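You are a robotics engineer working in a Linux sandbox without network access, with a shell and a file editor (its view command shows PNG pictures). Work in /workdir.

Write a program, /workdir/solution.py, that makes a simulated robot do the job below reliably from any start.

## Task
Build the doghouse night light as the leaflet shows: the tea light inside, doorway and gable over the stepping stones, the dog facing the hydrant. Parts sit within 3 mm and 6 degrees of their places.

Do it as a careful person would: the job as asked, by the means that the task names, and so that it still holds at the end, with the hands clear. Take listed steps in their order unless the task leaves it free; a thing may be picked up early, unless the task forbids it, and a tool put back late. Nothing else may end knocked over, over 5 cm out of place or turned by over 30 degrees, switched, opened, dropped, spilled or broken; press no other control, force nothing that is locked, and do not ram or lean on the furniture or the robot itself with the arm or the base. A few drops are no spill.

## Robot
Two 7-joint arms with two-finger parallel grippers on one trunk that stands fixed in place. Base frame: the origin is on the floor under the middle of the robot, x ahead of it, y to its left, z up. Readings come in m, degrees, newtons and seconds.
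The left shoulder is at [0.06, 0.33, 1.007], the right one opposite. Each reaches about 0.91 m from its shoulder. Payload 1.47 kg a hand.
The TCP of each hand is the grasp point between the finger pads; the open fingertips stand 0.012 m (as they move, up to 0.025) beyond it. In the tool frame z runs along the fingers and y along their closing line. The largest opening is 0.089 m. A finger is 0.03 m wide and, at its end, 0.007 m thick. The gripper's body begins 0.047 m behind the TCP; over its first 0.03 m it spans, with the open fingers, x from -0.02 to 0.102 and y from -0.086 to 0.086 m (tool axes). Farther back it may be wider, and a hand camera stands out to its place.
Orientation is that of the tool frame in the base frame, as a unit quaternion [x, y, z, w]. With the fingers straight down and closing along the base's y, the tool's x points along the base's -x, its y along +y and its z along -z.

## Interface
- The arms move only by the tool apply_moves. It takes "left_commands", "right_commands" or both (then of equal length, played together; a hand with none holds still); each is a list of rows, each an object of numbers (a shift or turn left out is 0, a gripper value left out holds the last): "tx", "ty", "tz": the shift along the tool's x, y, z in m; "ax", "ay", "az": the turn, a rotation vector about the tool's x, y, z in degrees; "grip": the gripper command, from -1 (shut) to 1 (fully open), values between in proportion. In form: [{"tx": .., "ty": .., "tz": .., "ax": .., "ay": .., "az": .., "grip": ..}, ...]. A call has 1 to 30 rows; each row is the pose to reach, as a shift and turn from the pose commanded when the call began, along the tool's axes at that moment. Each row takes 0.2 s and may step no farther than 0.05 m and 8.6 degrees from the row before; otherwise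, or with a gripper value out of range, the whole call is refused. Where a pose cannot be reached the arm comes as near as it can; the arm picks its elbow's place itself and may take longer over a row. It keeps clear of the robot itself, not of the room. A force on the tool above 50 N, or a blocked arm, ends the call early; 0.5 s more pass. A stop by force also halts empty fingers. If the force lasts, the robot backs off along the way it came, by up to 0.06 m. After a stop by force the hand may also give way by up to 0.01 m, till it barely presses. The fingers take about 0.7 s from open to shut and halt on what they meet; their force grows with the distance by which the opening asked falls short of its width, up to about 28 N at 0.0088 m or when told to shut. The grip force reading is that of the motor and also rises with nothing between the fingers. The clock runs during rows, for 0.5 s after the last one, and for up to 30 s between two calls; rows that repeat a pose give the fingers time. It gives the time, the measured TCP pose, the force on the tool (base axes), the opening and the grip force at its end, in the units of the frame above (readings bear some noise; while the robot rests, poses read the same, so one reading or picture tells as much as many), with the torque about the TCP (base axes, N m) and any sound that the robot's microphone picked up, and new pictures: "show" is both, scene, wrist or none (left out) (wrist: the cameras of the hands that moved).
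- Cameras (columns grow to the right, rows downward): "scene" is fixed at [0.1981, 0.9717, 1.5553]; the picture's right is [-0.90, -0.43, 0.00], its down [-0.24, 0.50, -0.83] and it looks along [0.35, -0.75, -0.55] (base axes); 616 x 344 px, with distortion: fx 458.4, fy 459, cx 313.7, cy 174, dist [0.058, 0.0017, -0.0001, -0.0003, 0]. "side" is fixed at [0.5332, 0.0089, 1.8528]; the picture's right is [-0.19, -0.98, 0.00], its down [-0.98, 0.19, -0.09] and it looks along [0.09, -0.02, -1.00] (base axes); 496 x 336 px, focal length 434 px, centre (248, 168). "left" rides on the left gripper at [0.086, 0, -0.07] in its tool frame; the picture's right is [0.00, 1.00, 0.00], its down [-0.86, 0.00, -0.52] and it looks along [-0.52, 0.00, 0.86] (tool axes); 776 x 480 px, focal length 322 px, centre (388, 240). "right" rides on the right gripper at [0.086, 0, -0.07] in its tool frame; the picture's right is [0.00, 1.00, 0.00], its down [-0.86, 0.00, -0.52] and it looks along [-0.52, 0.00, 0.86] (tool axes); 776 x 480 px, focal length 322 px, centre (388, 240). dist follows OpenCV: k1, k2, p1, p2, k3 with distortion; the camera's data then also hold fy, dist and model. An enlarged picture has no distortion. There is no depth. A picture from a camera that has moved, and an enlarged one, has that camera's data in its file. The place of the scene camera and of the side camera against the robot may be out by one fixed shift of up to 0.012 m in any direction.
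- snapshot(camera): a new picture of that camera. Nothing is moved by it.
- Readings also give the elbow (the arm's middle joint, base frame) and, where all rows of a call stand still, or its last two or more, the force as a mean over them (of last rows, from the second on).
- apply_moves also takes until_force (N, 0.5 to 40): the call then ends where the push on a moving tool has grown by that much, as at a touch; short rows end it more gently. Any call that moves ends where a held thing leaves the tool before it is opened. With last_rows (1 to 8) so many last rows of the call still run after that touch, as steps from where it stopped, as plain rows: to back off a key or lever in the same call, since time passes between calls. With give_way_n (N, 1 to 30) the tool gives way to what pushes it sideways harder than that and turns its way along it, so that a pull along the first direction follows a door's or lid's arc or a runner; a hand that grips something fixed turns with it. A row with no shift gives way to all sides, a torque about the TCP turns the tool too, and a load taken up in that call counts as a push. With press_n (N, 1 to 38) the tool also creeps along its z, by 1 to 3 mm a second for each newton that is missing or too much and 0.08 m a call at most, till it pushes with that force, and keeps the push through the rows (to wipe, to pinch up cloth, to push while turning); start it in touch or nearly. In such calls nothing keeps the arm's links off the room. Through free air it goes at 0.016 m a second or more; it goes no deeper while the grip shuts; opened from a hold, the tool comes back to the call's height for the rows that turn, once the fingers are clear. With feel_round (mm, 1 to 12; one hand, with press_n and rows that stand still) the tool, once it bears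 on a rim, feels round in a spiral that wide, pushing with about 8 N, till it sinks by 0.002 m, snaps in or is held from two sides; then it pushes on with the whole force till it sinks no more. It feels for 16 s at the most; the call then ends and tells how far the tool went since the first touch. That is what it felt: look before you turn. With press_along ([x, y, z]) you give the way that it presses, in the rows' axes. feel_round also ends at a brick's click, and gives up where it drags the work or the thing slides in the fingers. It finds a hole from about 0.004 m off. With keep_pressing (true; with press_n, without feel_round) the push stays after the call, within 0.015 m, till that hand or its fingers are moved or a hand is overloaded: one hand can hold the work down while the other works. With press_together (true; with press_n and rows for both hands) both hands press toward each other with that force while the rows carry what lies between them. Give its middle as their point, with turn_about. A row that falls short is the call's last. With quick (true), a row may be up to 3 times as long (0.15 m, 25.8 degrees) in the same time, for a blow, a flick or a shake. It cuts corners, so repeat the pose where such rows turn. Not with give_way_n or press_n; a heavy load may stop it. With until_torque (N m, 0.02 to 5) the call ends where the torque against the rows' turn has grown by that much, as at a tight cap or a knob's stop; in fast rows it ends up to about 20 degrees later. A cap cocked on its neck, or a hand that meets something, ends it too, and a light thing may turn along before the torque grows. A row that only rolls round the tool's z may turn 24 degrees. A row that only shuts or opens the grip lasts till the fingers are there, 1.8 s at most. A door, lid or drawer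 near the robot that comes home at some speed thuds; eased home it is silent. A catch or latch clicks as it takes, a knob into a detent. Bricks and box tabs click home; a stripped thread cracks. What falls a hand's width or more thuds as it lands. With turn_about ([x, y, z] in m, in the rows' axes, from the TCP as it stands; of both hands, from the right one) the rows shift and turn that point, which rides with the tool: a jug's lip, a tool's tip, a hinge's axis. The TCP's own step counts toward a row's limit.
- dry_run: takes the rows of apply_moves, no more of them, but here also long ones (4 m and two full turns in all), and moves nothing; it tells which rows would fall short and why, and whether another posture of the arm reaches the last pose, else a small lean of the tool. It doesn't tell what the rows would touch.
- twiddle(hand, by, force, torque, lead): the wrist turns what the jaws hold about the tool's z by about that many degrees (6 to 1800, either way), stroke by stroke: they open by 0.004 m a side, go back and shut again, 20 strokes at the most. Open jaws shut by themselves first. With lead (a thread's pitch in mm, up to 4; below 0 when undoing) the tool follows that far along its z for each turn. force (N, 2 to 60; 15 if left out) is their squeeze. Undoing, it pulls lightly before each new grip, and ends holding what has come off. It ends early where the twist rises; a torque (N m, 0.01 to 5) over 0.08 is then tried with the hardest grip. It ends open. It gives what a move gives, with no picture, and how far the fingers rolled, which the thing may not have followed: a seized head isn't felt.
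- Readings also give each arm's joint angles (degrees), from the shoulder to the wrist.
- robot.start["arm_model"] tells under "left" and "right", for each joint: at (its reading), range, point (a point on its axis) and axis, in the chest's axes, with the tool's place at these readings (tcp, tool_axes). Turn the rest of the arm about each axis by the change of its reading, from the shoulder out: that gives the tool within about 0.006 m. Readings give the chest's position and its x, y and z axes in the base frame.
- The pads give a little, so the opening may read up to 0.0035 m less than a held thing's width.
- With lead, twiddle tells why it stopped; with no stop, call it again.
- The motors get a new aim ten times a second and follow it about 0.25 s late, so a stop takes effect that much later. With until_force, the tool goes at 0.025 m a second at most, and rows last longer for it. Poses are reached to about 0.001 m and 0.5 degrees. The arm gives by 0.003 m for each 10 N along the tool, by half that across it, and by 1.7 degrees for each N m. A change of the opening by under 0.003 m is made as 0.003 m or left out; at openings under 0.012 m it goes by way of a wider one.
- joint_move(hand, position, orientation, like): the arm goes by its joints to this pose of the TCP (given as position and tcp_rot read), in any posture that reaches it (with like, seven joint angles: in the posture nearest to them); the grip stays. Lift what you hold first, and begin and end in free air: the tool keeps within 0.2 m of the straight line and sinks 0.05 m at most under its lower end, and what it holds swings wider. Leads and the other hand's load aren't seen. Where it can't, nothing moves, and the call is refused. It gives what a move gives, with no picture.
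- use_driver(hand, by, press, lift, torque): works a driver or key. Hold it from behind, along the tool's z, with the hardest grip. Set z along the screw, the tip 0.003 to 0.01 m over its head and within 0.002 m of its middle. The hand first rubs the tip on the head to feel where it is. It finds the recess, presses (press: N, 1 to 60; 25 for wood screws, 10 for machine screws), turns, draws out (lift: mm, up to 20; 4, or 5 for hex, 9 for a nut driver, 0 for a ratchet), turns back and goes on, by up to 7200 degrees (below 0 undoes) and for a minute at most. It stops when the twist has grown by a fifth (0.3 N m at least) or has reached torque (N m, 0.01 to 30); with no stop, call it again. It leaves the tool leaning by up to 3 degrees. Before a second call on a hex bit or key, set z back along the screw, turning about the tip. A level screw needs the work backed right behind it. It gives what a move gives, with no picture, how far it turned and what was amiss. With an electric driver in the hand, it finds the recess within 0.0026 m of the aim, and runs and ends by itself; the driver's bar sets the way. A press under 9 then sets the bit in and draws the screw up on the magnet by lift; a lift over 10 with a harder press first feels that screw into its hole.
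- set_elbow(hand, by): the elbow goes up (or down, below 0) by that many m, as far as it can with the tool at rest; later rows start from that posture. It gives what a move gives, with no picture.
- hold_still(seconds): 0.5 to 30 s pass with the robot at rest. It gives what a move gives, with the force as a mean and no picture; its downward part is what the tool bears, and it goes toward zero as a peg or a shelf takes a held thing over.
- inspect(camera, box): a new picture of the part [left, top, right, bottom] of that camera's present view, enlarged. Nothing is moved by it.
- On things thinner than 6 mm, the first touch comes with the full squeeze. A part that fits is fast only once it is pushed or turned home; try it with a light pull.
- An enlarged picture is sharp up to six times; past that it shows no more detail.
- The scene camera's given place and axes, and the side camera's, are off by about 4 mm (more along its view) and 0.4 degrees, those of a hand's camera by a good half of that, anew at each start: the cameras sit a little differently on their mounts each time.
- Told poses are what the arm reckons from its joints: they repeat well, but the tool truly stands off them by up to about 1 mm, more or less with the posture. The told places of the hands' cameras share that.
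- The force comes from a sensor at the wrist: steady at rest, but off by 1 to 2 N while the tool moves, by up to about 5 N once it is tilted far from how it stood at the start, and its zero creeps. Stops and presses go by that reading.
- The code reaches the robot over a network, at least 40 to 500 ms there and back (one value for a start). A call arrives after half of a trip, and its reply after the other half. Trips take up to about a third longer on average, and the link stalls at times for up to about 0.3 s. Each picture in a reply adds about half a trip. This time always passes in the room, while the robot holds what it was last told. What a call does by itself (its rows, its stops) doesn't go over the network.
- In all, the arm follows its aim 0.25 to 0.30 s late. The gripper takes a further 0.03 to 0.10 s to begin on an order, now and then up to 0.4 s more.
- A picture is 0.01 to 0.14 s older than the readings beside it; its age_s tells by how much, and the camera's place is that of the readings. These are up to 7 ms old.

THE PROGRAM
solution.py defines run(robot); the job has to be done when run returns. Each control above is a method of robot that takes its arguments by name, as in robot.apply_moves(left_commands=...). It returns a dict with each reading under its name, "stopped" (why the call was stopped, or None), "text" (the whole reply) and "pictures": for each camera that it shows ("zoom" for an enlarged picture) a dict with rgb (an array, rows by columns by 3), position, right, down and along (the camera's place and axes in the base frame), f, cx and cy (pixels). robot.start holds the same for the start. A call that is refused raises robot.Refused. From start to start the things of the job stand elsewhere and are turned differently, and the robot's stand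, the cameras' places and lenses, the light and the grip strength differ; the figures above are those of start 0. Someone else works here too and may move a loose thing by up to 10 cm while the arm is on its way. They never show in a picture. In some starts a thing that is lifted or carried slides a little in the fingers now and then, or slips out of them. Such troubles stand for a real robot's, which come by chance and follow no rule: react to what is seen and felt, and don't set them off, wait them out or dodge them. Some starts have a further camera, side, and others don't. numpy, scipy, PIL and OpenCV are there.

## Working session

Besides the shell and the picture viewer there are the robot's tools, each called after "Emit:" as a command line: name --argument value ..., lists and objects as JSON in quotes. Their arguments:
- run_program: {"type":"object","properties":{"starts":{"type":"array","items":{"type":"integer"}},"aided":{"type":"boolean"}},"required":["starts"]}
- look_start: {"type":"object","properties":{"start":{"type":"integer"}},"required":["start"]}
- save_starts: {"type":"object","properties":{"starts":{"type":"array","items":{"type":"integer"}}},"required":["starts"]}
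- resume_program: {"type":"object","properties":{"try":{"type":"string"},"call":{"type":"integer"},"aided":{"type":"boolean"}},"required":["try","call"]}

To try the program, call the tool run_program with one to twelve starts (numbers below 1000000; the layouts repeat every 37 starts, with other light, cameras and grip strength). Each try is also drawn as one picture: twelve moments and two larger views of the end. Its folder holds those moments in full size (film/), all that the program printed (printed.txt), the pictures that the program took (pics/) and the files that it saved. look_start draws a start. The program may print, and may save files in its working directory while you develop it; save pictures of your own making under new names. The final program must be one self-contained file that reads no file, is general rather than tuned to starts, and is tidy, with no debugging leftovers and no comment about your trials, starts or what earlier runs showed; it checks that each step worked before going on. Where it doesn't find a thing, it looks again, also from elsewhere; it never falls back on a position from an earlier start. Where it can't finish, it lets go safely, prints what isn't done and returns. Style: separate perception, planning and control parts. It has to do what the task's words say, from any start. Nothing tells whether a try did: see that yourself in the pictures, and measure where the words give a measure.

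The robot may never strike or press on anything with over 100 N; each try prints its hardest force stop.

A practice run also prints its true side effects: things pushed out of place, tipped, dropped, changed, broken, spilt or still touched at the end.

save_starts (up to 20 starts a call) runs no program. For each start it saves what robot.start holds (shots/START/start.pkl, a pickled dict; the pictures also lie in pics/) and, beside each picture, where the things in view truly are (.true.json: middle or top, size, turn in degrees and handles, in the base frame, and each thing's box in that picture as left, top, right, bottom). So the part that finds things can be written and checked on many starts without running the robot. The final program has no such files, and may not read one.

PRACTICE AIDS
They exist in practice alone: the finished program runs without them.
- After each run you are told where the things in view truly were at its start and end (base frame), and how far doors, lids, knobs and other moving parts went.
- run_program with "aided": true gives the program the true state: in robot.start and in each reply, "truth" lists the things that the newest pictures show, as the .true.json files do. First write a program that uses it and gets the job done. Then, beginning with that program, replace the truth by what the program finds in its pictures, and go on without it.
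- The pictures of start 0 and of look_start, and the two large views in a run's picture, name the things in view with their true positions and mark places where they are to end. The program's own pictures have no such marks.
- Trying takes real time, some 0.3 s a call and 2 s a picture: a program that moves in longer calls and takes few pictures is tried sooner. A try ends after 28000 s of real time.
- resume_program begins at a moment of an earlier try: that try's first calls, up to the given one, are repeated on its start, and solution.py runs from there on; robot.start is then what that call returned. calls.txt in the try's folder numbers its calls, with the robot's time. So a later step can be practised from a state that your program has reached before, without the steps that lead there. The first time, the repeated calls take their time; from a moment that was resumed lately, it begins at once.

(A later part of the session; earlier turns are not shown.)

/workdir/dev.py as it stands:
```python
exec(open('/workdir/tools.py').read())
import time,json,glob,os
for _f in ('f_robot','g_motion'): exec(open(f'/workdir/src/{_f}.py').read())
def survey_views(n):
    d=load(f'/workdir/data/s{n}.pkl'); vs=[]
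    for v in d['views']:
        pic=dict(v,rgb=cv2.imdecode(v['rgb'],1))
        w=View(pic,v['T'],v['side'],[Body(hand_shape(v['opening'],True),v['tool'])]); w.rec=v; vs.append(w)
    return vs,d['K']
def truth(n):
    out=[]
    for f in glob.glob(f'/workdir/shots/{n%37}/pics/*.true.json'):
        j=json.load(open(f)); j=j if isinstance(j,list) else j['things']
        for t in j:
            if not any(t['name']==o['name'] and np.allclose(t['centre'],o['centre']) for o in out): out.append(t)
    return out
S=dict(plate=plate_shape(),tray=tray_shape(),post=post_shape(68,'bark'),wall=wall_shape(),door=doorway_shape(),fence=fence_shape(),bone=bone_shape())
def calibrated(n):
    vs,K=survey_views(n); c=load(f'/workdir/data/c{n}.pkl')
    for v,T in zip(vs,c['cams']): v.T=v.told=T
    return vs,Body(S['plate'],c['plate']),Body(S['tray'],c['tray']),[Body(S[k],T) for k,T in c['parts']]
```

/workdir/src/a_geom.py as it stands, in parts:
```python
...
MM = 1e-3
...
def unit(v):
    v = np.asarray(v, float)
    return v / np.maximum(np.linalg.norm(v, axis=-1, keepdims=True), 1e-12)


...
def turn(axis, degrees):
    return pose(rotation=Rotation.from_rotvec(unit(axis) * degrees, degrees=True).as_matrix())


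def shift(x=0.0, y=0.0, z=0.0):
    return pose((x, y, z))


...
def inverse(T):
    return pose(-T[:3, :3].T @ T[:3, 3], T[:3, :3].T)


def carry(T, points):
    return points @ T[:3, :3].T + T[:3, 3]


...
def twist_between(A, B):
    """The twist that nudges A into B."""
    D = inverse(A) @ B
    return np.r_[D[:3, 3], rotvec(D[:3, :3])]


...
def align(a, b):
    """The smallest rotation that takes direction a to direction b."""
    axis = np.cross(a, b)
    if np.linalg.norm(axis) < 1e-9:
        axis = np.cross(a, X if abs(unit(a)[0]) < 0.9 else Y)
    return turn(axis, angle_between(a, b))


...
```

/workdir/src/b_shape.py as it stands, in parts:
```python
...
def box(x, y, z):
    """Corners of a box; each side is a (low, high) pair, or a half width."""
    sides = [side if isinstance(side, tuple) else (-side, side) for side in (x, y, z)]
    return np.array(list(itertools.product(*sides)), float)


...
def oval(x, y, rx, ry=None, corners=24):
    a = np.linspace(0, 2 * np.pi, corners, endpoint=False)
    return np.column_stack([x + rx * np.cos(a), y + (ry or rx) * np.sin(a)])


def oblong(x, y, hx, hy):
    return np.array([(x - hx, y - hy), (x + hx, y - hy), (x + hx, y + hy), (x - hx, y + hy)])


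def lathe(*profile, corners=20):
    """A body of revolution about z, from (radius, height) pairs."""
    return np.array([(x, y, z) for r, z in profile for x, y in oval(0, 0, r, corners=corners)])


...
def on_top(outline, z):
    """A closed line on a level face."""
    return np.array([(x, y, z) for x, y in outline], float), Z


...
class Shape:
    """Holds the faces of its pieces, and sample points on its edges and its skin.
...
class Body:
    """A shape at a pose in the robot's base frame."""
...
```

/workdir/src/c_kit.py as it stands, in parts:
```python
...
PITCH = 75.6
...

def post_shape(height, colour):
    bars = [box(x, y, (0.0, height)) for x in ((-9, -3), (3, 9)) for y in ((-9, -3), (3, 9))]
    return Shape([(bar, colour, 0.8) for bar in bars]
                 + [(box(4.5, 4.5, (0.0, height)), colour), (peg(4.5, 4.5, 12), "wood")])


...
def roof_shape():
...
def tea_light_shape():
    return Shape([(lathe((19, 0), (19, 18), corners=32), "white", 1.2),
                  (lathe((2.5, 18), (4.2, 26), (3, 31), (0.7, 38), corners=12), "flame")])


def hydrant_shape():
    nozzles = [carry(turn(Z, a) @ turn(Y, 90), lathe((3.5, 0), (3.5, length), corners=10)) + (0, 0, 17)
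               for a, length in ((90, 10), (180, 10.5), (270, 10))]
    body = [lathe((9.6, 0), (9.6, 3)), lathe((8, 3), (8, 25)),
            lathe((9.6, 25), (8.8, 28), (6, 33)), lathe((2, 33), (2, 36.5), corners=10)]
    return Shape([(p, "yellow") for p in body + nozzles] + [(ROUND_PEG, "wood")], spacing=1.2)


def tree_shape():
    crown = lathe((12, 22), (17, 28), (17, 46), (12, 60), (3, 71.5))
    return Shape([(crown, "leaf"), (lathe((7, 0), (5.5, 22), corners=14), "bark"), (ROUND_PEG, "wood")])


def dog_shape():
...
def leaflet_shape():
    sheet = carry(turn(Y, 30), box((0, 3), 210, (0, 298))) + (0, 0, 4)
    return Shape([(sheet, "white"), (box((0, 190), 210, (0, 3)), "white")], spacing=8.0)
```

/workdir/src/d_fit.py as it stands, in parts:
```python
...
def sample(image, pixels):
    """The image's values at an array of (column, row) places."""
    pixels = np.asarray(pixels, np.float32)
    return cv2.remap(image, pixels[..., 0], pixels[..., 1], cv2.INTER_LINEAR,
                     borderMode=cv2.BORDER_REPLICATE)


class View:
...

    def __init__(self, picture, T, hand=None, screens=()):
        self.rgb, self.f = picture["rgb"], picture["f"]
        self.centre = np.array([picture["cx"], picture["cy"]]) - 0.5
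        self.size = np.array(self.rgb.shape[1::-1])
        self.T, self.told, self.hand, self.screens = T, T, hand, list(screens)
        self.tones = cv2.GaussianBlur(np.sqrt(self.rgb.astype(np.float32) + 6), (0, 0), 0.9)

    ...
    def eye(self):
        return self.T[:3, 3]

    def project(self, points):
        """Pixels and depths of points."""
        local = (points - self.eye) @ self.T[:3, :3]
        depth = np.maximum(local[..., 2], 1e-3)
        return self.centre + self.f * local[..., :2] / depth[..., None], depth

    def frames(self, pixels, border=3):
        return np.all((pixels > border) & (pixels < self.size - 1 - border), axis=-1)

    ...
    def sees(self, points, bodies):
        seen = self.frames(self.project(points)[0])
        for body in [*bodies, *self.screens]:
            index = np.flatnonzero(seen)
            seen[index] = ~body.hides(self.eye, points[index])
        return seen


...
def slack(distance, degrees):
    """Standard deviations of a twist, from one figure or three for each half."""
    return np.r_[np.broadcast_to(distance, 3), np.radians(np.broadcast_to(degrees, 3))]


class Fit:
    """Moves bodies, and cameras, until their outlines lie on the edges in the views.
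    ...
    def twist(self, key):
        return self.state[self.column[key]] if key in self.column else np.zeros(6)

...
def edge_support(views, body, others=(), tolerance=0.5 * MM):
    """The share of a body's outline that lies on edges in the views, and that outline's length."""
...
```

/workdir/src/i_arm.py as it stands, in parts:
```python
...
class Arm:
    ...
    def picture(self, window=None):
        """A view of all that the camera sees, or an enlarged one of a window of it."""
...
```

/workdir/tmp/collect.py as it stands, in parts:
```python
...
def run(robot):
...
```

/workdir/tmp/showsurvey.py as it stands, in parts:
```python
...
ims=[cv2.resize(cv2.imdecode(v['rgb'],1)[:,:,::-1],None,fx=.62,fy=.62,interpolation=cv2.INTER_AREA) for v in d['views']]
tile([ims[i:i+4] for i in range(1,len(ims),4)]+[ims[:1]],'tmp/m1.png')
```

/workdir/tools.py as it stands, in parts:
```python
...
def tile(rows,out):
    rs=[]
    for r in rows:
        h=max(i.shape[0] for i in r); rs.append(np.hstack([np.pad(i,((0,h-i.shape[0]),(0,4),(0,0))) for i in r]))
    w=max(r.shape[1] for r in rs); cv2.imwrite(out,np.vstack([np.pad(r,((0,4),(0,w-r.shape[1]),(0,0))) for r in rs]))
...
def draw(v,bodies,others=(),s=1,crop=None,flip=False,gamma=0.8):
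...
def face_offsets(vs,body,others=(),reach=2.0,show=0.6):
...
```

```bash
cd /workdir && python3 - <<'E'
s=open('src/c_kit.py').read()
i=s.index('PITCH = '); j=s.index('def post_shape')
s=s[:i]+'''PITCH = 75.0
HOUSE_HOLES = [(x * PITCH / 2, y * PITCH / 2) for y in (1, -1) for x in (1, -1)]
FENCE_HOLES = [(x * PITCH / 2, -1.5 * PITCH) for x in (1, -1)]
TREE_HOLE, HYDRANT_HOLE, DOG_SLOT = (0.0, -81.5), (-72.5, -122.5), (-72.5, -62.5)
MAT_TOP, TABLE_TOP, RACK_TOP = -20.0, -30.5, -4.5
TRAY_FROM_PLATE = shift(2.5 * MM, -2.5 * MM)
ROUND_PEG = lathe((2.5, -12), (4, -10), (4, 0), corners=14)


def plate_shape():
    rims = [oblong(x, y, 4.87, 4.87) for x, y in HOUSE_HOLES + FENCE_HOLES]
    rims += [oval(0, 0, 19.75, corners=40), oval(*TREE_HOLE, 4.4), oval(*HYDRANT_HOLE, 4.4),
             oblong(*DOG_SLOT, 4.4, 11.35)]
    return Shape([(box((-92.4, 59.5), (-142.4, 67.5), (-18.0, 0.0)), "grass")],
                 [on_top(rim, 0.0) for rim in rims], spacing=2.0)


def tray_shape():
    height = (MAT_TOP, RACK_TOP)
    racks = [box((x - 11, x + 11), (105.0, 390.0), height) for x in (90, 5, -85)]
    racks += [box((80.0, 110.0), (-465.0, -175.0), height), box((-10.0, 20.0), (-445.0, -335.0), height)]
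    rims = [oblong(95, y, 4.9, 4.9) for y in (-395, -445)] + [oval(5, y, 4.4) for y in (-357, -423)]
    mat = box((-165.0, 135.0), (-475.0, 405.0), (TABLE_TOP, MAT_TOP))
    return Shape([(mat, "mat")] + [(rack, "wood", 0.3) for rack in racks],
                 [on_top(rim, RACK_TOP) for rim in rims + [oblong(-85, 245, 4.4, 11.4)]], spacing=4.0)


'''+s[j:]
open('src/c_kit.py','w').write(s)
E
cat > tmp/cal.py <<'E'
exec(open('/workdir/dev.py').read())
import sys
R=[('post',95,y,-4.5) for y in(-195,-245,-295,-345)]+[('wall',90,y,-18) for y in(150,245,340)]+[('door',5,150,-18),('fence',5,245,-18),('fence',5,340,-18),('fence',-85,150,-18),('bone',-85,340,-2.5)]
acc=[]
for n in [int(f[6:-4]) for f in glob.glob('data/s*.pkl')]:
    vs,K=survey_views(n); t=time.time()
    plate=Body(S['plate'],K)
    F=Fit(vs,{plate:slack(.004,(.1,.1,1))},view_slack=slack(.0007,.1),mount_slack=slack(.003,.35)).run((8,5,3,2))
    tray=Body(S['tray'],plate.T@TRAY_FROM_PLATE)
    parts=[Body(S[k],tray.T@shift(x*MM,y*MM,z*MM)@turn(Z,90)) for k,x,y,z in R]
    F2=Fit(vs,{plate:slack(.004,(.05,.05,1)),tray:slack(.004,(.05,.05,1))},others=parts,view_slack=slack(.0007,.1),mount_slack=slack(.003,.35))
    for h in('left','right'): F2.state[F2.column[h]]=F.twist(h)
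    F=F2.run((4,3,2,1.2,.8))
    for p,(k,x,y,z) in zip(parts,R): p.T=tray.T@shift(x*MM,y*MM,z*MM)@turn(Z,90)
    Fit(vs,{p:slack(.001,1.5) for p in parts},others=[plate,tray]).run((2,1.2,.8))
    k=np.r_[[1e3]*3,[57.3]*3]
    print(n,'tray',(tray.T[:3,3]*1e3).round(1),'plate',(twist_between(tray.T,plate.T)*k).round(1),'L',(F.twist('left')*k).round(1),'R',(F.twist('right')*k).round(1),np.round([edge_support(vs,b,[o for o in [plate,tray,*parts] if o is not b],.8*MM)[0] for b in [plate,tray,parts[0],parts[4],parts[8],parts[11]]],2),round(time.time()-t,1))
    acc.append([carry(inverse(tray.T),p.T[:3,3])*1e3 for p in parts])
    pickle.dump(dict(cams=[v.T for v in vs],plate=plate.T,tray=tray.T,parts=[(r[0],p.T) for r,p in zip(R,parts)]),open(f'data/c{n}.pkl','wb'))
print(np.mean(acc,0).round(1).T,np.std(acc,0).round(1).T,sep='\n')
E
python3 tmp/cal.py
```

```text
5 tray [598.9 -44.3 771.1] plate [-2.5  2.4 -0.4  0.1  0.  -0. ] L [-2.3 -0.7  0.8 -0.1  0.   0.2] R [-1.1  1.1 -1.5 -0.1 -0.1  0. ] [0.97 0.89 0.79 0.93 0.78 0.73] 1.7
30 tray [599.9 154.6 770.7] plate [-2.5  2.4 -0.2  0.   0.1 -0. ] L [ 0.7 -0.8  1.   0.1 -0.  -0. ] R [ 0.5 -0.9 -0.4  0.2 -0.1 -0.1] [0.93 0.91 0.77 0.87 0.77 0.76] 1.8
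15 tray [649.7 -44.6 770.7] plate [-2.5  2.5 -0.1  0.  -0.  -0. ] L [ 0.9 -0.5 -0.8  0.2 -0.   0.2] R [-2.   0.3  1.3 -0.1 -0.3  0.2] [0.96 0.92 0.77 0.89 0.77 0.63] 1.5
9 tray [600.5 104.9 771.5] plate [-2.5  2.2 -0.2  0.1 -0.  -0. ] L [ 1.6  0.5  3.  -0.2  0.1 -0.3] R [ 1.5 -0.   0.9 -0.  -0.3 -0.4] [0.93 0.9  0.73 0.91 0.75 0.67] 1.6
1 tray [649.7 104.9 770.8] plate [-2.5  2.4 -0.3  0.1  0.  -0. ] L [ 2.5 -0.9  0.4 -0.1 -0.1  0. ] R [ 0.7 -2.3  4.4 -0.1 -0.2  0.1] [0.91 0.91 0.79 0.79 0.61 0.73] 1.7
25 tray [599.3 105.5 772.1] plate [-2.5  2.4 -0.1  0.1  0.  -0. ] L [-1.6  0.2  6.9 -0.1  0.2  0. ] R [ 0.3  0.3 -0.9 -0.1  0.1  0.2] [0.95 0.88 0.77 0.91 0.75 0.71] 1.5
19 tray [649.4   5.3 770.3] plate [-2.5  2.6 -0.   0.1 -0.  -0. ] L [ 1.  -1.8 -3.7 -0.1  0.2 -0.2] R [ 1.1 -1.3  0.   0.  -0.  -0.1] [0.94 0.89 0.76 0.82 0.71 0.68] 1.5
0 tray [650.4   4.9 771.1] plate [-2.5  2.5 -0.2  0.  -0.  -0. ] L [ 0.7  0.7 -0.  -0.  -0.1  0.1] R [ 0.1  1.8  2.1  0.  -0.1  0.2] [0.95 0.9  0.81 0.9  0.78 0.68] 1.5
2 tray [600.4  55.2 771.3] plate [-2.5  2.5 -0.3  0.1  0.  -0. ] L [ 0.4  0.9 -2.1 -0.3 -0.1  0. ] R [ 0.3  1.2  0.9 -0.  -0.1 -0.1] [0.97 0.9  0.81 0.91 0.79 0.69] 1.5
28 tray [599.9  55.3 771.4] plate [-2.5  2.5  0.   0.1  0.  -0. ] L [-0.6 -1.2  0.3  0.1 -0.   0.2] R [ 3.   2.2  2.7 -0.  -0.3  0.1] [0.95 0.92 0.75 0.9  0.76 0.7 ] 1.7
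31 tray [650.3 105.4 771.6] plate [-2.5  2.4 -0.4  0.  -0.   0. ] L [-2.1  0.7 -1.2 -0.  -0.  -0. ] R [ 1.9  1.6  2.6 -0.1  0.1 -0. ] [0.95 0.93 0.81 0.91 0.76 0.69] 1.6
16 tray [650.4 104.7 771.6] plate [-2.5  2.3 -0.3  0.   0.  -0. ] L [-1.  -0.4  1.1 -0.  -0.1  0.1] R [-2.5 -0.3  0.1  0.   0.1 -0.1] [0.9  0.92 0.71 0.91 0.77 0.75] 1.6
[[  95.1   95.1   95.1   95.1   90.    90.    90.1    5.     4.8    5.3  -85.4  -85.1]
 [-195.4 -245.2 -295.2 -345.2  150.2  245.2  340.2  150.1  245.3  340.4  150.1  340.6]
 [  -5.1   -5.    -4.9   -4.9  -18.   -18.2  -18.   -17.9  -18.5  -18.7  -18.2   -3.2]]
[[0.1 0.1 0.2 0.2 0.1 0.1 0.3 0.1 0.7 0.6 0.2 0.4]
 [0.2 0.1 0.1 0.2 0.1 0.2 0.7 0.1 0.1 0.2 0.1 0.2]
 [0.1 0.1 0.1 0.1 0.2 0.2 0.5 0.1 0.3 0.4 0.1 0.3]]
```

```bash
cd /workdir && sed -i 's/= -20.0, -30.5, -4.5/= -20.0, -31.0, -5.0/' src/c_kit.py && sed -i 's/y,-4.5) for/y,-5) for/; s/340,-2.5)/340,-3)/' tmp/cal.py && python3 tmp/cal.py | tail -6 | head -3 && cat >> dev.py <<'E'
S.update(fpost=post_shape(38,'wood'),roof=roof_shape(),dog=dog_shape(),tea=tea_light_shape(),hydrant=hydrant_shape(),tree=tree_shape(),leaflet=leaflet_shape())
STARTS=sorted(int(os.path.basename(f)[1:-4]) for f in glob.glob('/workdir/data/s*.pkl'))
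E
python3 - <<'E'
exec(open('/workdir/dev.py').read())
table=Shape([(box((135,400),(250,500),(-40,-31)),'table'),(box((-200,130),(410,500),(-40,-31)),'table'),(box((140,300),(-500,-260),(-40,-31)),'table')],spacing=4)
def feat(rgb):
    L=np.log(rgb.astype(float)+6); return np.stack([L[...,0]-L[...,1],L[...,2]-L[...,1],L.mean(-1)],-1)
res={}
for n in STARTS:
    vs,plate,tray,parts=calibrated(n); B=[plate,tray,Body(table,tray.T),*parts]
    for t in truth(n):
        k={'wooden dog':'dog','doghouse roof':'roof','fence post':'fpost'}.get(t['name'])
        if k and t['tilt']<2: B.append(Body(S[k],shift(*t['centre'])@turn(Z,t['yaw'])@shift(*-S[k].middle)))
    for side in('left','right'):
        got={}
        for v in vs:
            if v.hand!=side: continue
            for b in B:
                P=carry(b.T,b.shape.skin_point+.3*MM*b.shape.skin_normal); N=b.shape.skin_normal@b.T[:3,:3].T
                i=np.flatnonzero(np.sum(unit(v.eye-P)*N,1)>.3)[::1+len(P)//600]
                i=i[v.sees(P[i],B)]
                if len(i)==0: continue
                c=feat(sample(v.rgb,v.project(P[i])[0][None])[0])
                for name in set(b.shape.skin_colour[i]): got.setdefault(name+('*' if b.shape is S['fpost'] else ''),[]).append(c[b.shape.skin_colour[i]==name])
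        got={k:np.vstack(x) for k,x in got.items()}
        for k,x in got.items():
            if len(x)>40: m=np.median(x,0); res.setdefault(k,[]).append(np.r_[m,m-np.median(got['grass'],0),m-np.median(got['mat'],0),1.48*np.median(abs(x-m),0)])
np.set_printoptions(precision=2)
for k,r in res.items(): r=np.array(r); print(f'{k:7}',len(r),r.mean(0)[:3],'sd',r.std(0)[:3],'vs grass',r.std(0)[3:6],'vs mat',r.std(0)[6:9],'within',r.mean(0)[9:])
E
```

```text
[[  95.2   95.1   95.1   95.1   90.1   90.1   90.1    5.     4.8    5.3  -85.4  -85.1]
 [-195.4 -245.2 -295.2 -345.3  150.3  245.3  340.2  150.2  245.4  340.4  150.2  340.7]
 [  -5.3   -5.3   -5.1   -5.1  -18.2  -18.5  -18.3  -18.3  -18.7  -18.9  -18.5   -3.5]]
grass   24 [-0.34 -0.6   4.63] sd [0.03 0.04 0.08] vs grass [0. 0. 0.] vs mat [0.01 0.02 0.06] within [0.03 0.07 0.12]
wood    24 [ 0.25 -0.4   4.71] sd [0.03 0.03 0.13] vs grass [0.01 0.02 0.14] vs mat [0.01 0.01 0.09] within [0.04 0.05 0.41]
mat     24 [ 0.02 -0.01  4.19] sd [0.03 0.02 0.08] vs grass [0.01 0.02 0.06] vs mat [0. 0. 0.] within [0.02 0.02 0.14]
table   24 [ 0.23 -0.38  4.86] sd [0.04 0.03 0.09] vs grass [0.02 0.02 0.06] vs mat [0.01 0.01 0.07] within [0.02 0.03 0.1 ]
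bark    24 [ 0.43 -0.42  3.54] sd [0.04 0.03 0.12] vs grass [0.01 0.04 0.08] vs mat [0.01 0.02 0.11] within [0.06 0.1  0.43]
white   17 [ 0.09 -0.17  4.66] sd [0.03 0.02 0.12] vs grass [0.01 0.02 0.09] vs mat [0.01 0.01 0.1 ] within [0.04 0.05 0.35]
blue    12 [-0.38  0.27  4.64] sd [0.03 0.01 0.1 ] vs grass [0.02 0.01 0.06] vs mat [0.01 0.01 0.06] within [0.07 0.04 0.26]
cream   12 [ 0.09 -0.23  5.09] sd [0.02 0.02 0.13] vs grass [0.01 0.01 0.11] vs mat [0.01 0.01 0.11] within [0.03 0.04 0.31]
wood*   21 [ 0.29 -0.46  4.25] sd [0.04 0.03 0.12] vs grass [0.02 0.03 0.1 ] vs mat [0.01 0.02 0.11] within [0.06 0.09 0.48]
fur     11 [ 0.54 -0.65  4.22] sd [0.02 0.04 0.21] vs grass [0.01 0.03 0.16] vs mat [0.01 0.03 0.2 ] within [0.06 0.13 0.43]
red     17 [ 1.04 -0.17  4.31] sd [0.06 0.03 0.12] vs grass [0.06 0.03 0.1 ] vs mat [0.06 0.02 0.11] within [0.08 0.03 0.17]
leaf    9 [-0.1  -0.55  3.87] sd [0.06 0.06 0.14] vs grass [0.05 0.05 0.16] vs mat [0.05 0.05 0.16] within [0.23 0.13 0.38]
```

```bash
cd /workdir && python3 - <<'E'
s=open('src/c_kit.py').read()
s=s.replace('''    mat = box((-165.0, 135.0), (-475.0, 405.0), (TABLE_TOP, MAT_TOP))
    return Shape([(mat, "mat")] + [(rack, "wood", 0.3) for rack in racks],''','''    board, mat = (box((-165.0, 135.0), (-475.0, 405.0), (low, MAT_TOP)) for low in (TABLE_TOP, MAT_TOP - 0.3))
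    return Shape([(board, "wood"), (mat, "mat")] + [(rack, "wood", 0.3) for rack in racks],''')
open('src/c_kit.py','w').write(s)
E
cat > src/e_find.py <<'E'


# ======================================================================
# Perception: finding things by their colours
# ======================================================================

# log(red / green), log(blue / green), mean log brightness, and how widely the brightness varies
PALETTE = {
    "table": (0.23, -0.38, 4.85, 0.5), "wood": (0.27, -0.43, 4.6, 0.6), "mat": (0.02, -0.01, 4.15, 0.3),
    "grass": (-0.34, -0.60, 4.5, 0.5), "leaf": (-0.55, -0.40, 3.7, 0.5), "bark": (0.45, -0.42, 3.6, 0.5),
    "white": (0.08, -0.15, 4.95, 0.4), "cream": (0.10, -0.24, 5.0, 0.4), "blue": (-0.38, 0.27, 4.5, 0.5),
    "fur": (0.56, -0.66, 4.3, 0.5), "red": (1.0, -0.18, 4.3, 0.5), "yellow": (0.24, -1.25, 4.3, 0.6),
    "flame": (0.38, -0.85, 4.5, 0.6),
}
COLOUR_NAMES = list(PALETTE)
COLOURS = np.array(list(PALETTE.values()), np.float32)
UNKNOWN = len(PALETTE)
UNLIKE = 14.0


def hues(rgb):
    logs = np.log(cv2.GaussianBlur(rgb.astype(np.float32), (0, 0), 0.7) + 6)
    return logs @ np.array([(1, 0, 1 / 3), (-1, -1, 1 / 3), (0, 1, 1 / 3)], np.float32)


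def unlikeness(hue, colour):
    """The squared distance, in standard deviations, between hues and rows of the palette."""
    width = 0.045 + 0.1 * np.hypot(colour[..., 0], colour[..., 1])
    off = (hue - colour[..., :3]) ** 2
    return (off[..., 0] + off[..., 1]) / width ** 2 + off[..., 2] / colour[..., 3] ** 2


def visible_skin(view, body, others, most=300):
    """Pixels, palette rows and weights of points on a body's skin that show in a view."""
    s = body.shape
    index = np.arange(0, len(s.skin_point), 1 + len(s.skin_point) // most)
    points = carry(body.T, s.skin_point[index] + 0.2 * MM * s.skin_normal[index])
    facing = np.sum(unit(view.eye - points) * (s.skin_normal[index] @ body.T[:3, :3].T), 1)
    shown = np.flatnonzero(facing > 0.1)
    shown = shown[view.sees(points[shown], [body, *others])]
    colours = [COLOUR_NAMES.index(name) for name in s.skin_colour[index[shown]]]
    return view.project(points[shown])[0], np.array(colours, int), facing[shown] / len(index)


def colour_cast(views, bodies):
    """How a camera's hues differ from the palette, judged on known bodies."""
    differences = []
    for view in views:
        for body in bodies:
            pixels, colours, _ = visible_skin(view, body, [b for b in bodies if b is not body])
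            if len(pixels):
                differences.append(sample(hues(view.rgb), pixels[None])[0] - COLOURS[colours, :3])
    return np.median(np.vstack(differences), 0) if differences else np.zeros(3, np.float32)


def silhouettes(view, body):
    """Yields the outline in the picture, and the colour, of each piece of a body."""
    for corners, colour in zip(body.shape.piece_corners, body.shape.colours):
        local = carry(inverse(view.T) @ body.T, corners)
        front, back = local[local[:, 2] > 0.02], local[local[:, 2] <= 0.02]
        if len(front):
            cut = [a + (b - a) * (a[2] - 0.02) / (a[2] - b[2]) for a in front for b in back]
            local = np.vstack([front, *cut])
            pixels = view.centre + view.f * local[:, :2] / local[:, 2:]
            yield cv2.convexHull(pixels.round().astype(np.int32)), colour


class Evidence:
    """For one view: how much each pixel speaks for a colour (up to 1) or for the known scene (down to -1).

    ground: flat bodies, lowest first. standing: bodies that may hide things. blank: bodies on
    which the picture tells nothing.
    """

    def __init__(self, view, ground, standing, blank):
        self.view, self.hue = view, hues(view.rgb) - view.cast
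        expected = np.zeros(self.hue.shape[:2], np.uint8)
        covered = np.zeros_like(expected)
        blank = [*blank, *view.screens]
        for body in [*ground, *sorted([*standing, *blank], key=lambda b: -np.linalg.norm(b.middle - view.eye))]:
            for polygon, colour in silhouettes(view, body):
                cv2.fillConvexPoly(expected, polygon, UNKNOWN if body in blank else COLOUR_NAMES.index(colour))
                cv2.fillConvexPoly(covered, polygon, int(body not in ground))
        self.covered, self.blank = covered > 0, expected == UNKNOWN
        self.strangeness = unlikeness(self.hue, COLOURS[expected % UNKNOWN])
        brightness = (40 * self.hue[..., 2]).astype(np.uint8)
        spot = (brightness - cv2.medianBlur(brightness, 61).astype(np.float32)) / 40
        self.strangeness += (expected == 0) * np.maximum(np.abs(spot) - 0.06, 0) ** 2 / 0.05 ** 2
        self.maps = {}

    def of(self, colour, blur=0.0):
        if (colour, blur) not in self.maps:
            if blur:
                found = cv2.blur(self.of(colour), (int(blur) * 2 + 1,) * 2)
            else:
                found = np.tanh(0.2 * (np.minimum(self.strangeness, UNLIKE)
                                       - np.minimum(unlikeness(self.hue, COLOURS[colour]), UNLIKE)) - 0.15)
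                found = np.where(self.blank | (self.covered & (found < 0.3)), 0, found)
            self.maps[colour, blur] = found.astype(np.float32)
        return self.maps[colour, blur]

    def at(self, colour, pixels, blur=0.0):
        return cv2.remap(self.of(colour, blur), pixels[..., 0].astype(np.float32),
                         pixels[..., 1].astype(np.float32), cv2.INTER_LINEAR)

    def pixels_per_metre(self, point):
        return self.view.f / max(self.view.project(point)[1], 0.1)


def likely_spots(evidence, shape, points):
    """Those of the points where the views agree best on the shape's main colour, apart from each other."""
    names, counts = np.unique(shape.skin_colour, return_counts=True)
    colour = COLOUR_NAMES.index(names[counts.argmax()])
    size = 0.35 * np.median(shape.high - shape.low)
    votes, voters = np.zeros(len(points)), np.full(len(points), 1.0)
    for e in evidence:
        pixels = e.view.project(points)[0]
        shown = np.flatnonzero(e.view.frames(pixels))
        if len(shown):
            scale = e.pixels_per_metre(points[shown].mean(0))
            around = np.maximum(e.of(colour, round(1.5 * shape.radius * scale)), 0)
            peak = e.of(colour, round(size * scale)) - around
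            column, row = pixels[shown].astype(int).T
            votes[shown] += peak[row, column]
            voters[shown] += 1
    votes /= voters
    while votes.max() > 0.08:
        spot = points[votes.argmax()]
        votes[np.linalg.norm((points - spot)[:, :2], axis=1) < 0.9 * shape.radius] = 0
        yield spot


def colour_scores(evidence, shape, poses, blur):
    """For many poses of a shape, the evidence under its skin (which is taken not to hide itself)."""
    index = np.arange(0, len(shape.skin_point), 1 + len(shape.skin_point) // 160)
    scores = np.zeros(len(poses))
    for e in evidence:
        seen = (inverse(e.view.T) @ poses).astype(np.float32)
        toward_eye = unit(-np.einsum("kji,kj->ki", seen[:, :3, :3], seen[:, :3, 3]))
        radius = round(blur * e.pixels_per_metre(poses[0, :3, 3]))
        for name in set(shape.skin_colour[index]):
            own = index[shape.skin_colour[index] == name]
            local = seen[:, :3, :3] @ shape.skin_point[own].T.astype(np.float32) + seen[:, :3, 3:]
            pixels = np.moveaxis(local[:, :2] / np.maximum(local[:, 2:], 0.01), 1, 2) * e.view.f + e.view.centre
            facing = np.maximum(toward_eye @ shape.skin_normal[own].T, 0)
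            scores += np.sum(facing * e.at(COLOUR_NAMES.index(name), pixels, radius), 1)
    return scores / len(index)


def climb(score, poses, about, spread, rng, rounds=8, kept=40, brood=24):
    """Improves poses by random trials round each of the best; gives the last ones, best first.

    spread: slack of the first trials, which turn about the point `about` of the shape.
    """
    poses = poses[np.argsort(-score(poses, 1.0))[:kept]]
    for step in 0.72 ** np.arange(rounds):
        twists = rng.normal(size=(len(poses), brood, 6)) * spread * step
        twists[:, 0] = 0
        trials = np.tile(np.eye(4), (len(poses), brood, 1, 1))
        trials[..., :3, :3] = Rotation.from_rotvec(twists[..., 3:].reshape(-1, 3)).as_matrix().reshape(
            len(poses), brood, 3, 3)
        trials[..., :3, 3] = twists[..., :3] + about - trials[..., :3, :3] @ about
        trials = poses[:, None] @ trials
        scores = score(trials.reshape(-1, 4, 4), step).reshape(len(poses), brood)
        order = np.argsort(-scores.max(1))[:max(8, int(0.8 * len(poses)))]
        poses = trials[order, scores.argmax(1)[order]]
    return poses


def poses_about(shape, spot, rng, count=1600):
    """Poses of a shape round a spot: upright, on each of its sides, and anyhow."""
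    sides = [align(up, Z)[:3, :3] for up in (Z, Z, Z, X, -X, Y, -Y, -Z)]
    turns = Rotation.from_rotvec(np.outer(rng.uniform(-np.pi, np.pi, count), Z)).as_matrix()
    turns = turns @ np.array(sides)[np.arange(count) % len(sides)]
    turns[::3] = Rotation.from_quat(rng.normal(size=(len(turns[::3]), 4))).as_matrix()
    poses = np.tile(np.eye(4), (count, 1, 1))
    poses[:, :3, :3] = turns
    poses[:, :3, 3] = spot + 0.1 * shape.radius * rng.normal(size=(count, 3)) - turns @ shape.skin_point.mean(0)
    return poses


def colour_support(evidence, body, others):
    """The mean evidence under the skin of a body, where it shows."""
    found = total = 0.0
    for e in evidence:
        pixels, colours, weights = visible_skin(e.view, body, others)
        for colour in set(colours):
            found += weights[colours == colour] @ e.at(colour, pixels[None, colours == colour])[0]
        total += weights.sum()
    return found / max(total, 1e-9)
E
python3 - <<'E'
s=open('/workdir/src/d_fit.py').read()
s=s.replace('''    def __init__(self, picture, T, hand=None, screens=()):
        self.rgb, self.f = picture["rgb"], picture["f"]''','''    def __init__(self, picture, T, hand=None, screens=(), cast=0.0):
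        self.rgb, self.f, self.cast = picture["rgb"], picture["f"], cast''')
open('/workdir/src/d_fit.py','w').write(s)
s=open('/workdir/dev.py').read()
s=s.replace("('f_robot','g_motion')","('e_find','f_robot','g_motion')")
open('/workdir/dev.py','w').write(s)
E
cat > tmp/t.py <<'E'
exec(open('/workdir/dev.py').read())
rng=np.random.default_rng(0); out=[]
for n in STARTS:
    vs,plate,tray,parts=calibrated(n); t=time.time()
    for h in('left','right'):
        c=colour_cast([v for v in vs if v.hand==h],[plate,tray])
        for v in vs:
            if v.hand==h: v.cast=c
    ev=[Evidence(v,[tray,plate],parts,[]) for v in vs]; t1=time.time()-t
    leaf=Body(S['leaflet'],tray.T@shift(.185,-.03,-.031))
    P=leaf.T@np.array([shift(x,y)@turn(Z,a) for x in np.arange(-.06,.061,.015) for y in np.arange(-.06,.061,.02) for a in range(-15,16,3)])
    P=climb(lambda p,s:colour_scores(ev,leaf.shape,p,8*MM*s),P,np.zeros(3),slack((.008,.008,0),(0,0,1.5)),rng,rounds=5,kept=10)
    leaf.T=P[0]; a=twist_between(tray.T,leaf.T)
    Fit(vs,{leaf:slack((.01,.01,.001),(.1,.1,2))},others=[plate,tray,*parts]).run((10,6,4,3,2))
    b=twist_between(tray.T,leaf.T); k=np.r_[[1e3]*3,[57.3]*3]
    print(n,c,(a*k).round(1)[[0,1,5]],(b*k).round(1),np.round(edge_support(vs,leaf,[plate,tray,*parts],2*MM),2),round(t1,1),round(time.time()-t,1))
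    if n in(0,5,25): out.append([draw(vs[k],[leaf],s=.8) for k in(2,4,8)])
    if n==25: face_offsets(vs,leaf,[plate,tray,*parts],reach=6)
    pickle.dump(leaf.T,open(f'data/l{n}.pkl','wb'))
tile(out,'tmp/m1.png')
E
python3 tmp/t.py
```

```text
0 [ 0.0239 -0.0007 -0.007 ] [191.5  -9.4 -12.7] [201.5   7.4 -29.8  -0.3  -0.3  -9.3] [0.89 5.65] 0.3 0.7
1 [-0.0427  0.0285 -0.0563] [214.5 -15.1  -3.1] [224.1 -22.8 -30.1  -0.1   0.    7.4] [0.48 4.12] 0.4 0.6
2 [ 0.0293 -0.0311 -0.0985] [232.5   2.   -9.6] [242.1 -23.6 -29.6  -0.1  -0.3   4.4] [0.86 4.87] 0.3 0.6
5 [ 0.0098 -0.0199 -0.1017] [193.1 -49.6   0.4] [199.7 -31.1 -29.8  -0.1  -0.3   4.2] [0.86 5.38] 0.3 0.5
9 [-0.0047 -0.0451  0.0876] [201.7 -43.4   0.3] [209.6 -22.1 -29.9  -0.1  -0.3   3.6] [0.87 5.02] 0.3 0.5
15 [ 0.0273 -0.0151  0.0808] [230.5 -42.7  -5.7] [239.9 -23.  -29.4  -0.2  -0.3  -2.4] [0.88 4.87] 0.3 0.5
16 [-0.1014  0.0713  0.1019] [230.5 -10.2 -13.3] [242.4   8.4 -29.4  -0.3  -0.3 -10.4] [0.87 4.3 ] 0.3 0.5
19 [ 0.0122 -0.0211 -0.0825] [224.6 -58.1  -7.3] [235.7 -37.3 -28.6   0.2  -0.4  -3.7] [0.84 5.07] 0.3 0.5
25 [ 0.017  -0.0094  0.0906] [188.7 -65.8  -4.2] [198.1 -45.6 -29.5  -0.3  -0.3  -1.1] [0.87 6.18] 0.3 0.5
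 piece 0 [-0.87, 0, 0.5] 2.0->1.94; [-0.5, 0, -0.87] -3.5->-3.03; [0, -1, 0] 210.0->210.38; [0, 1, 0] 210.0->210.74; [0.87, 0, -0.5] 1->-0.39
 piece 1 [-1, 0, 0] -0.0->-0.71; [0, 0, -1] -0.0->-1.86; [0, 0, 1] 3.0->1.86; [1, 0, 0] 190.0->191.61
28 [-0.0007  0.004  -0.0763] [230.5 -55.7  -8.4] [239.9 -35.1 -29.5  -0.3  -0.2  -5.3] [0.85 5.04] 0.3 0.5
30 [-0.0093  0.0378  0.081 ] [235.7 -47.1   3.2] [241.7 -25.7 -29.6  -0.1  -0.2   6.8] [0.88 4.22] 0.3 0.5
31 [ 0.0208  0.0279 -0.125 ] [204.2 -10.4 -12.1] [222.2   9.9 -29.6  -0.1  -0.4 -12.7] [0.9  5.08] 0.3 0.5
```

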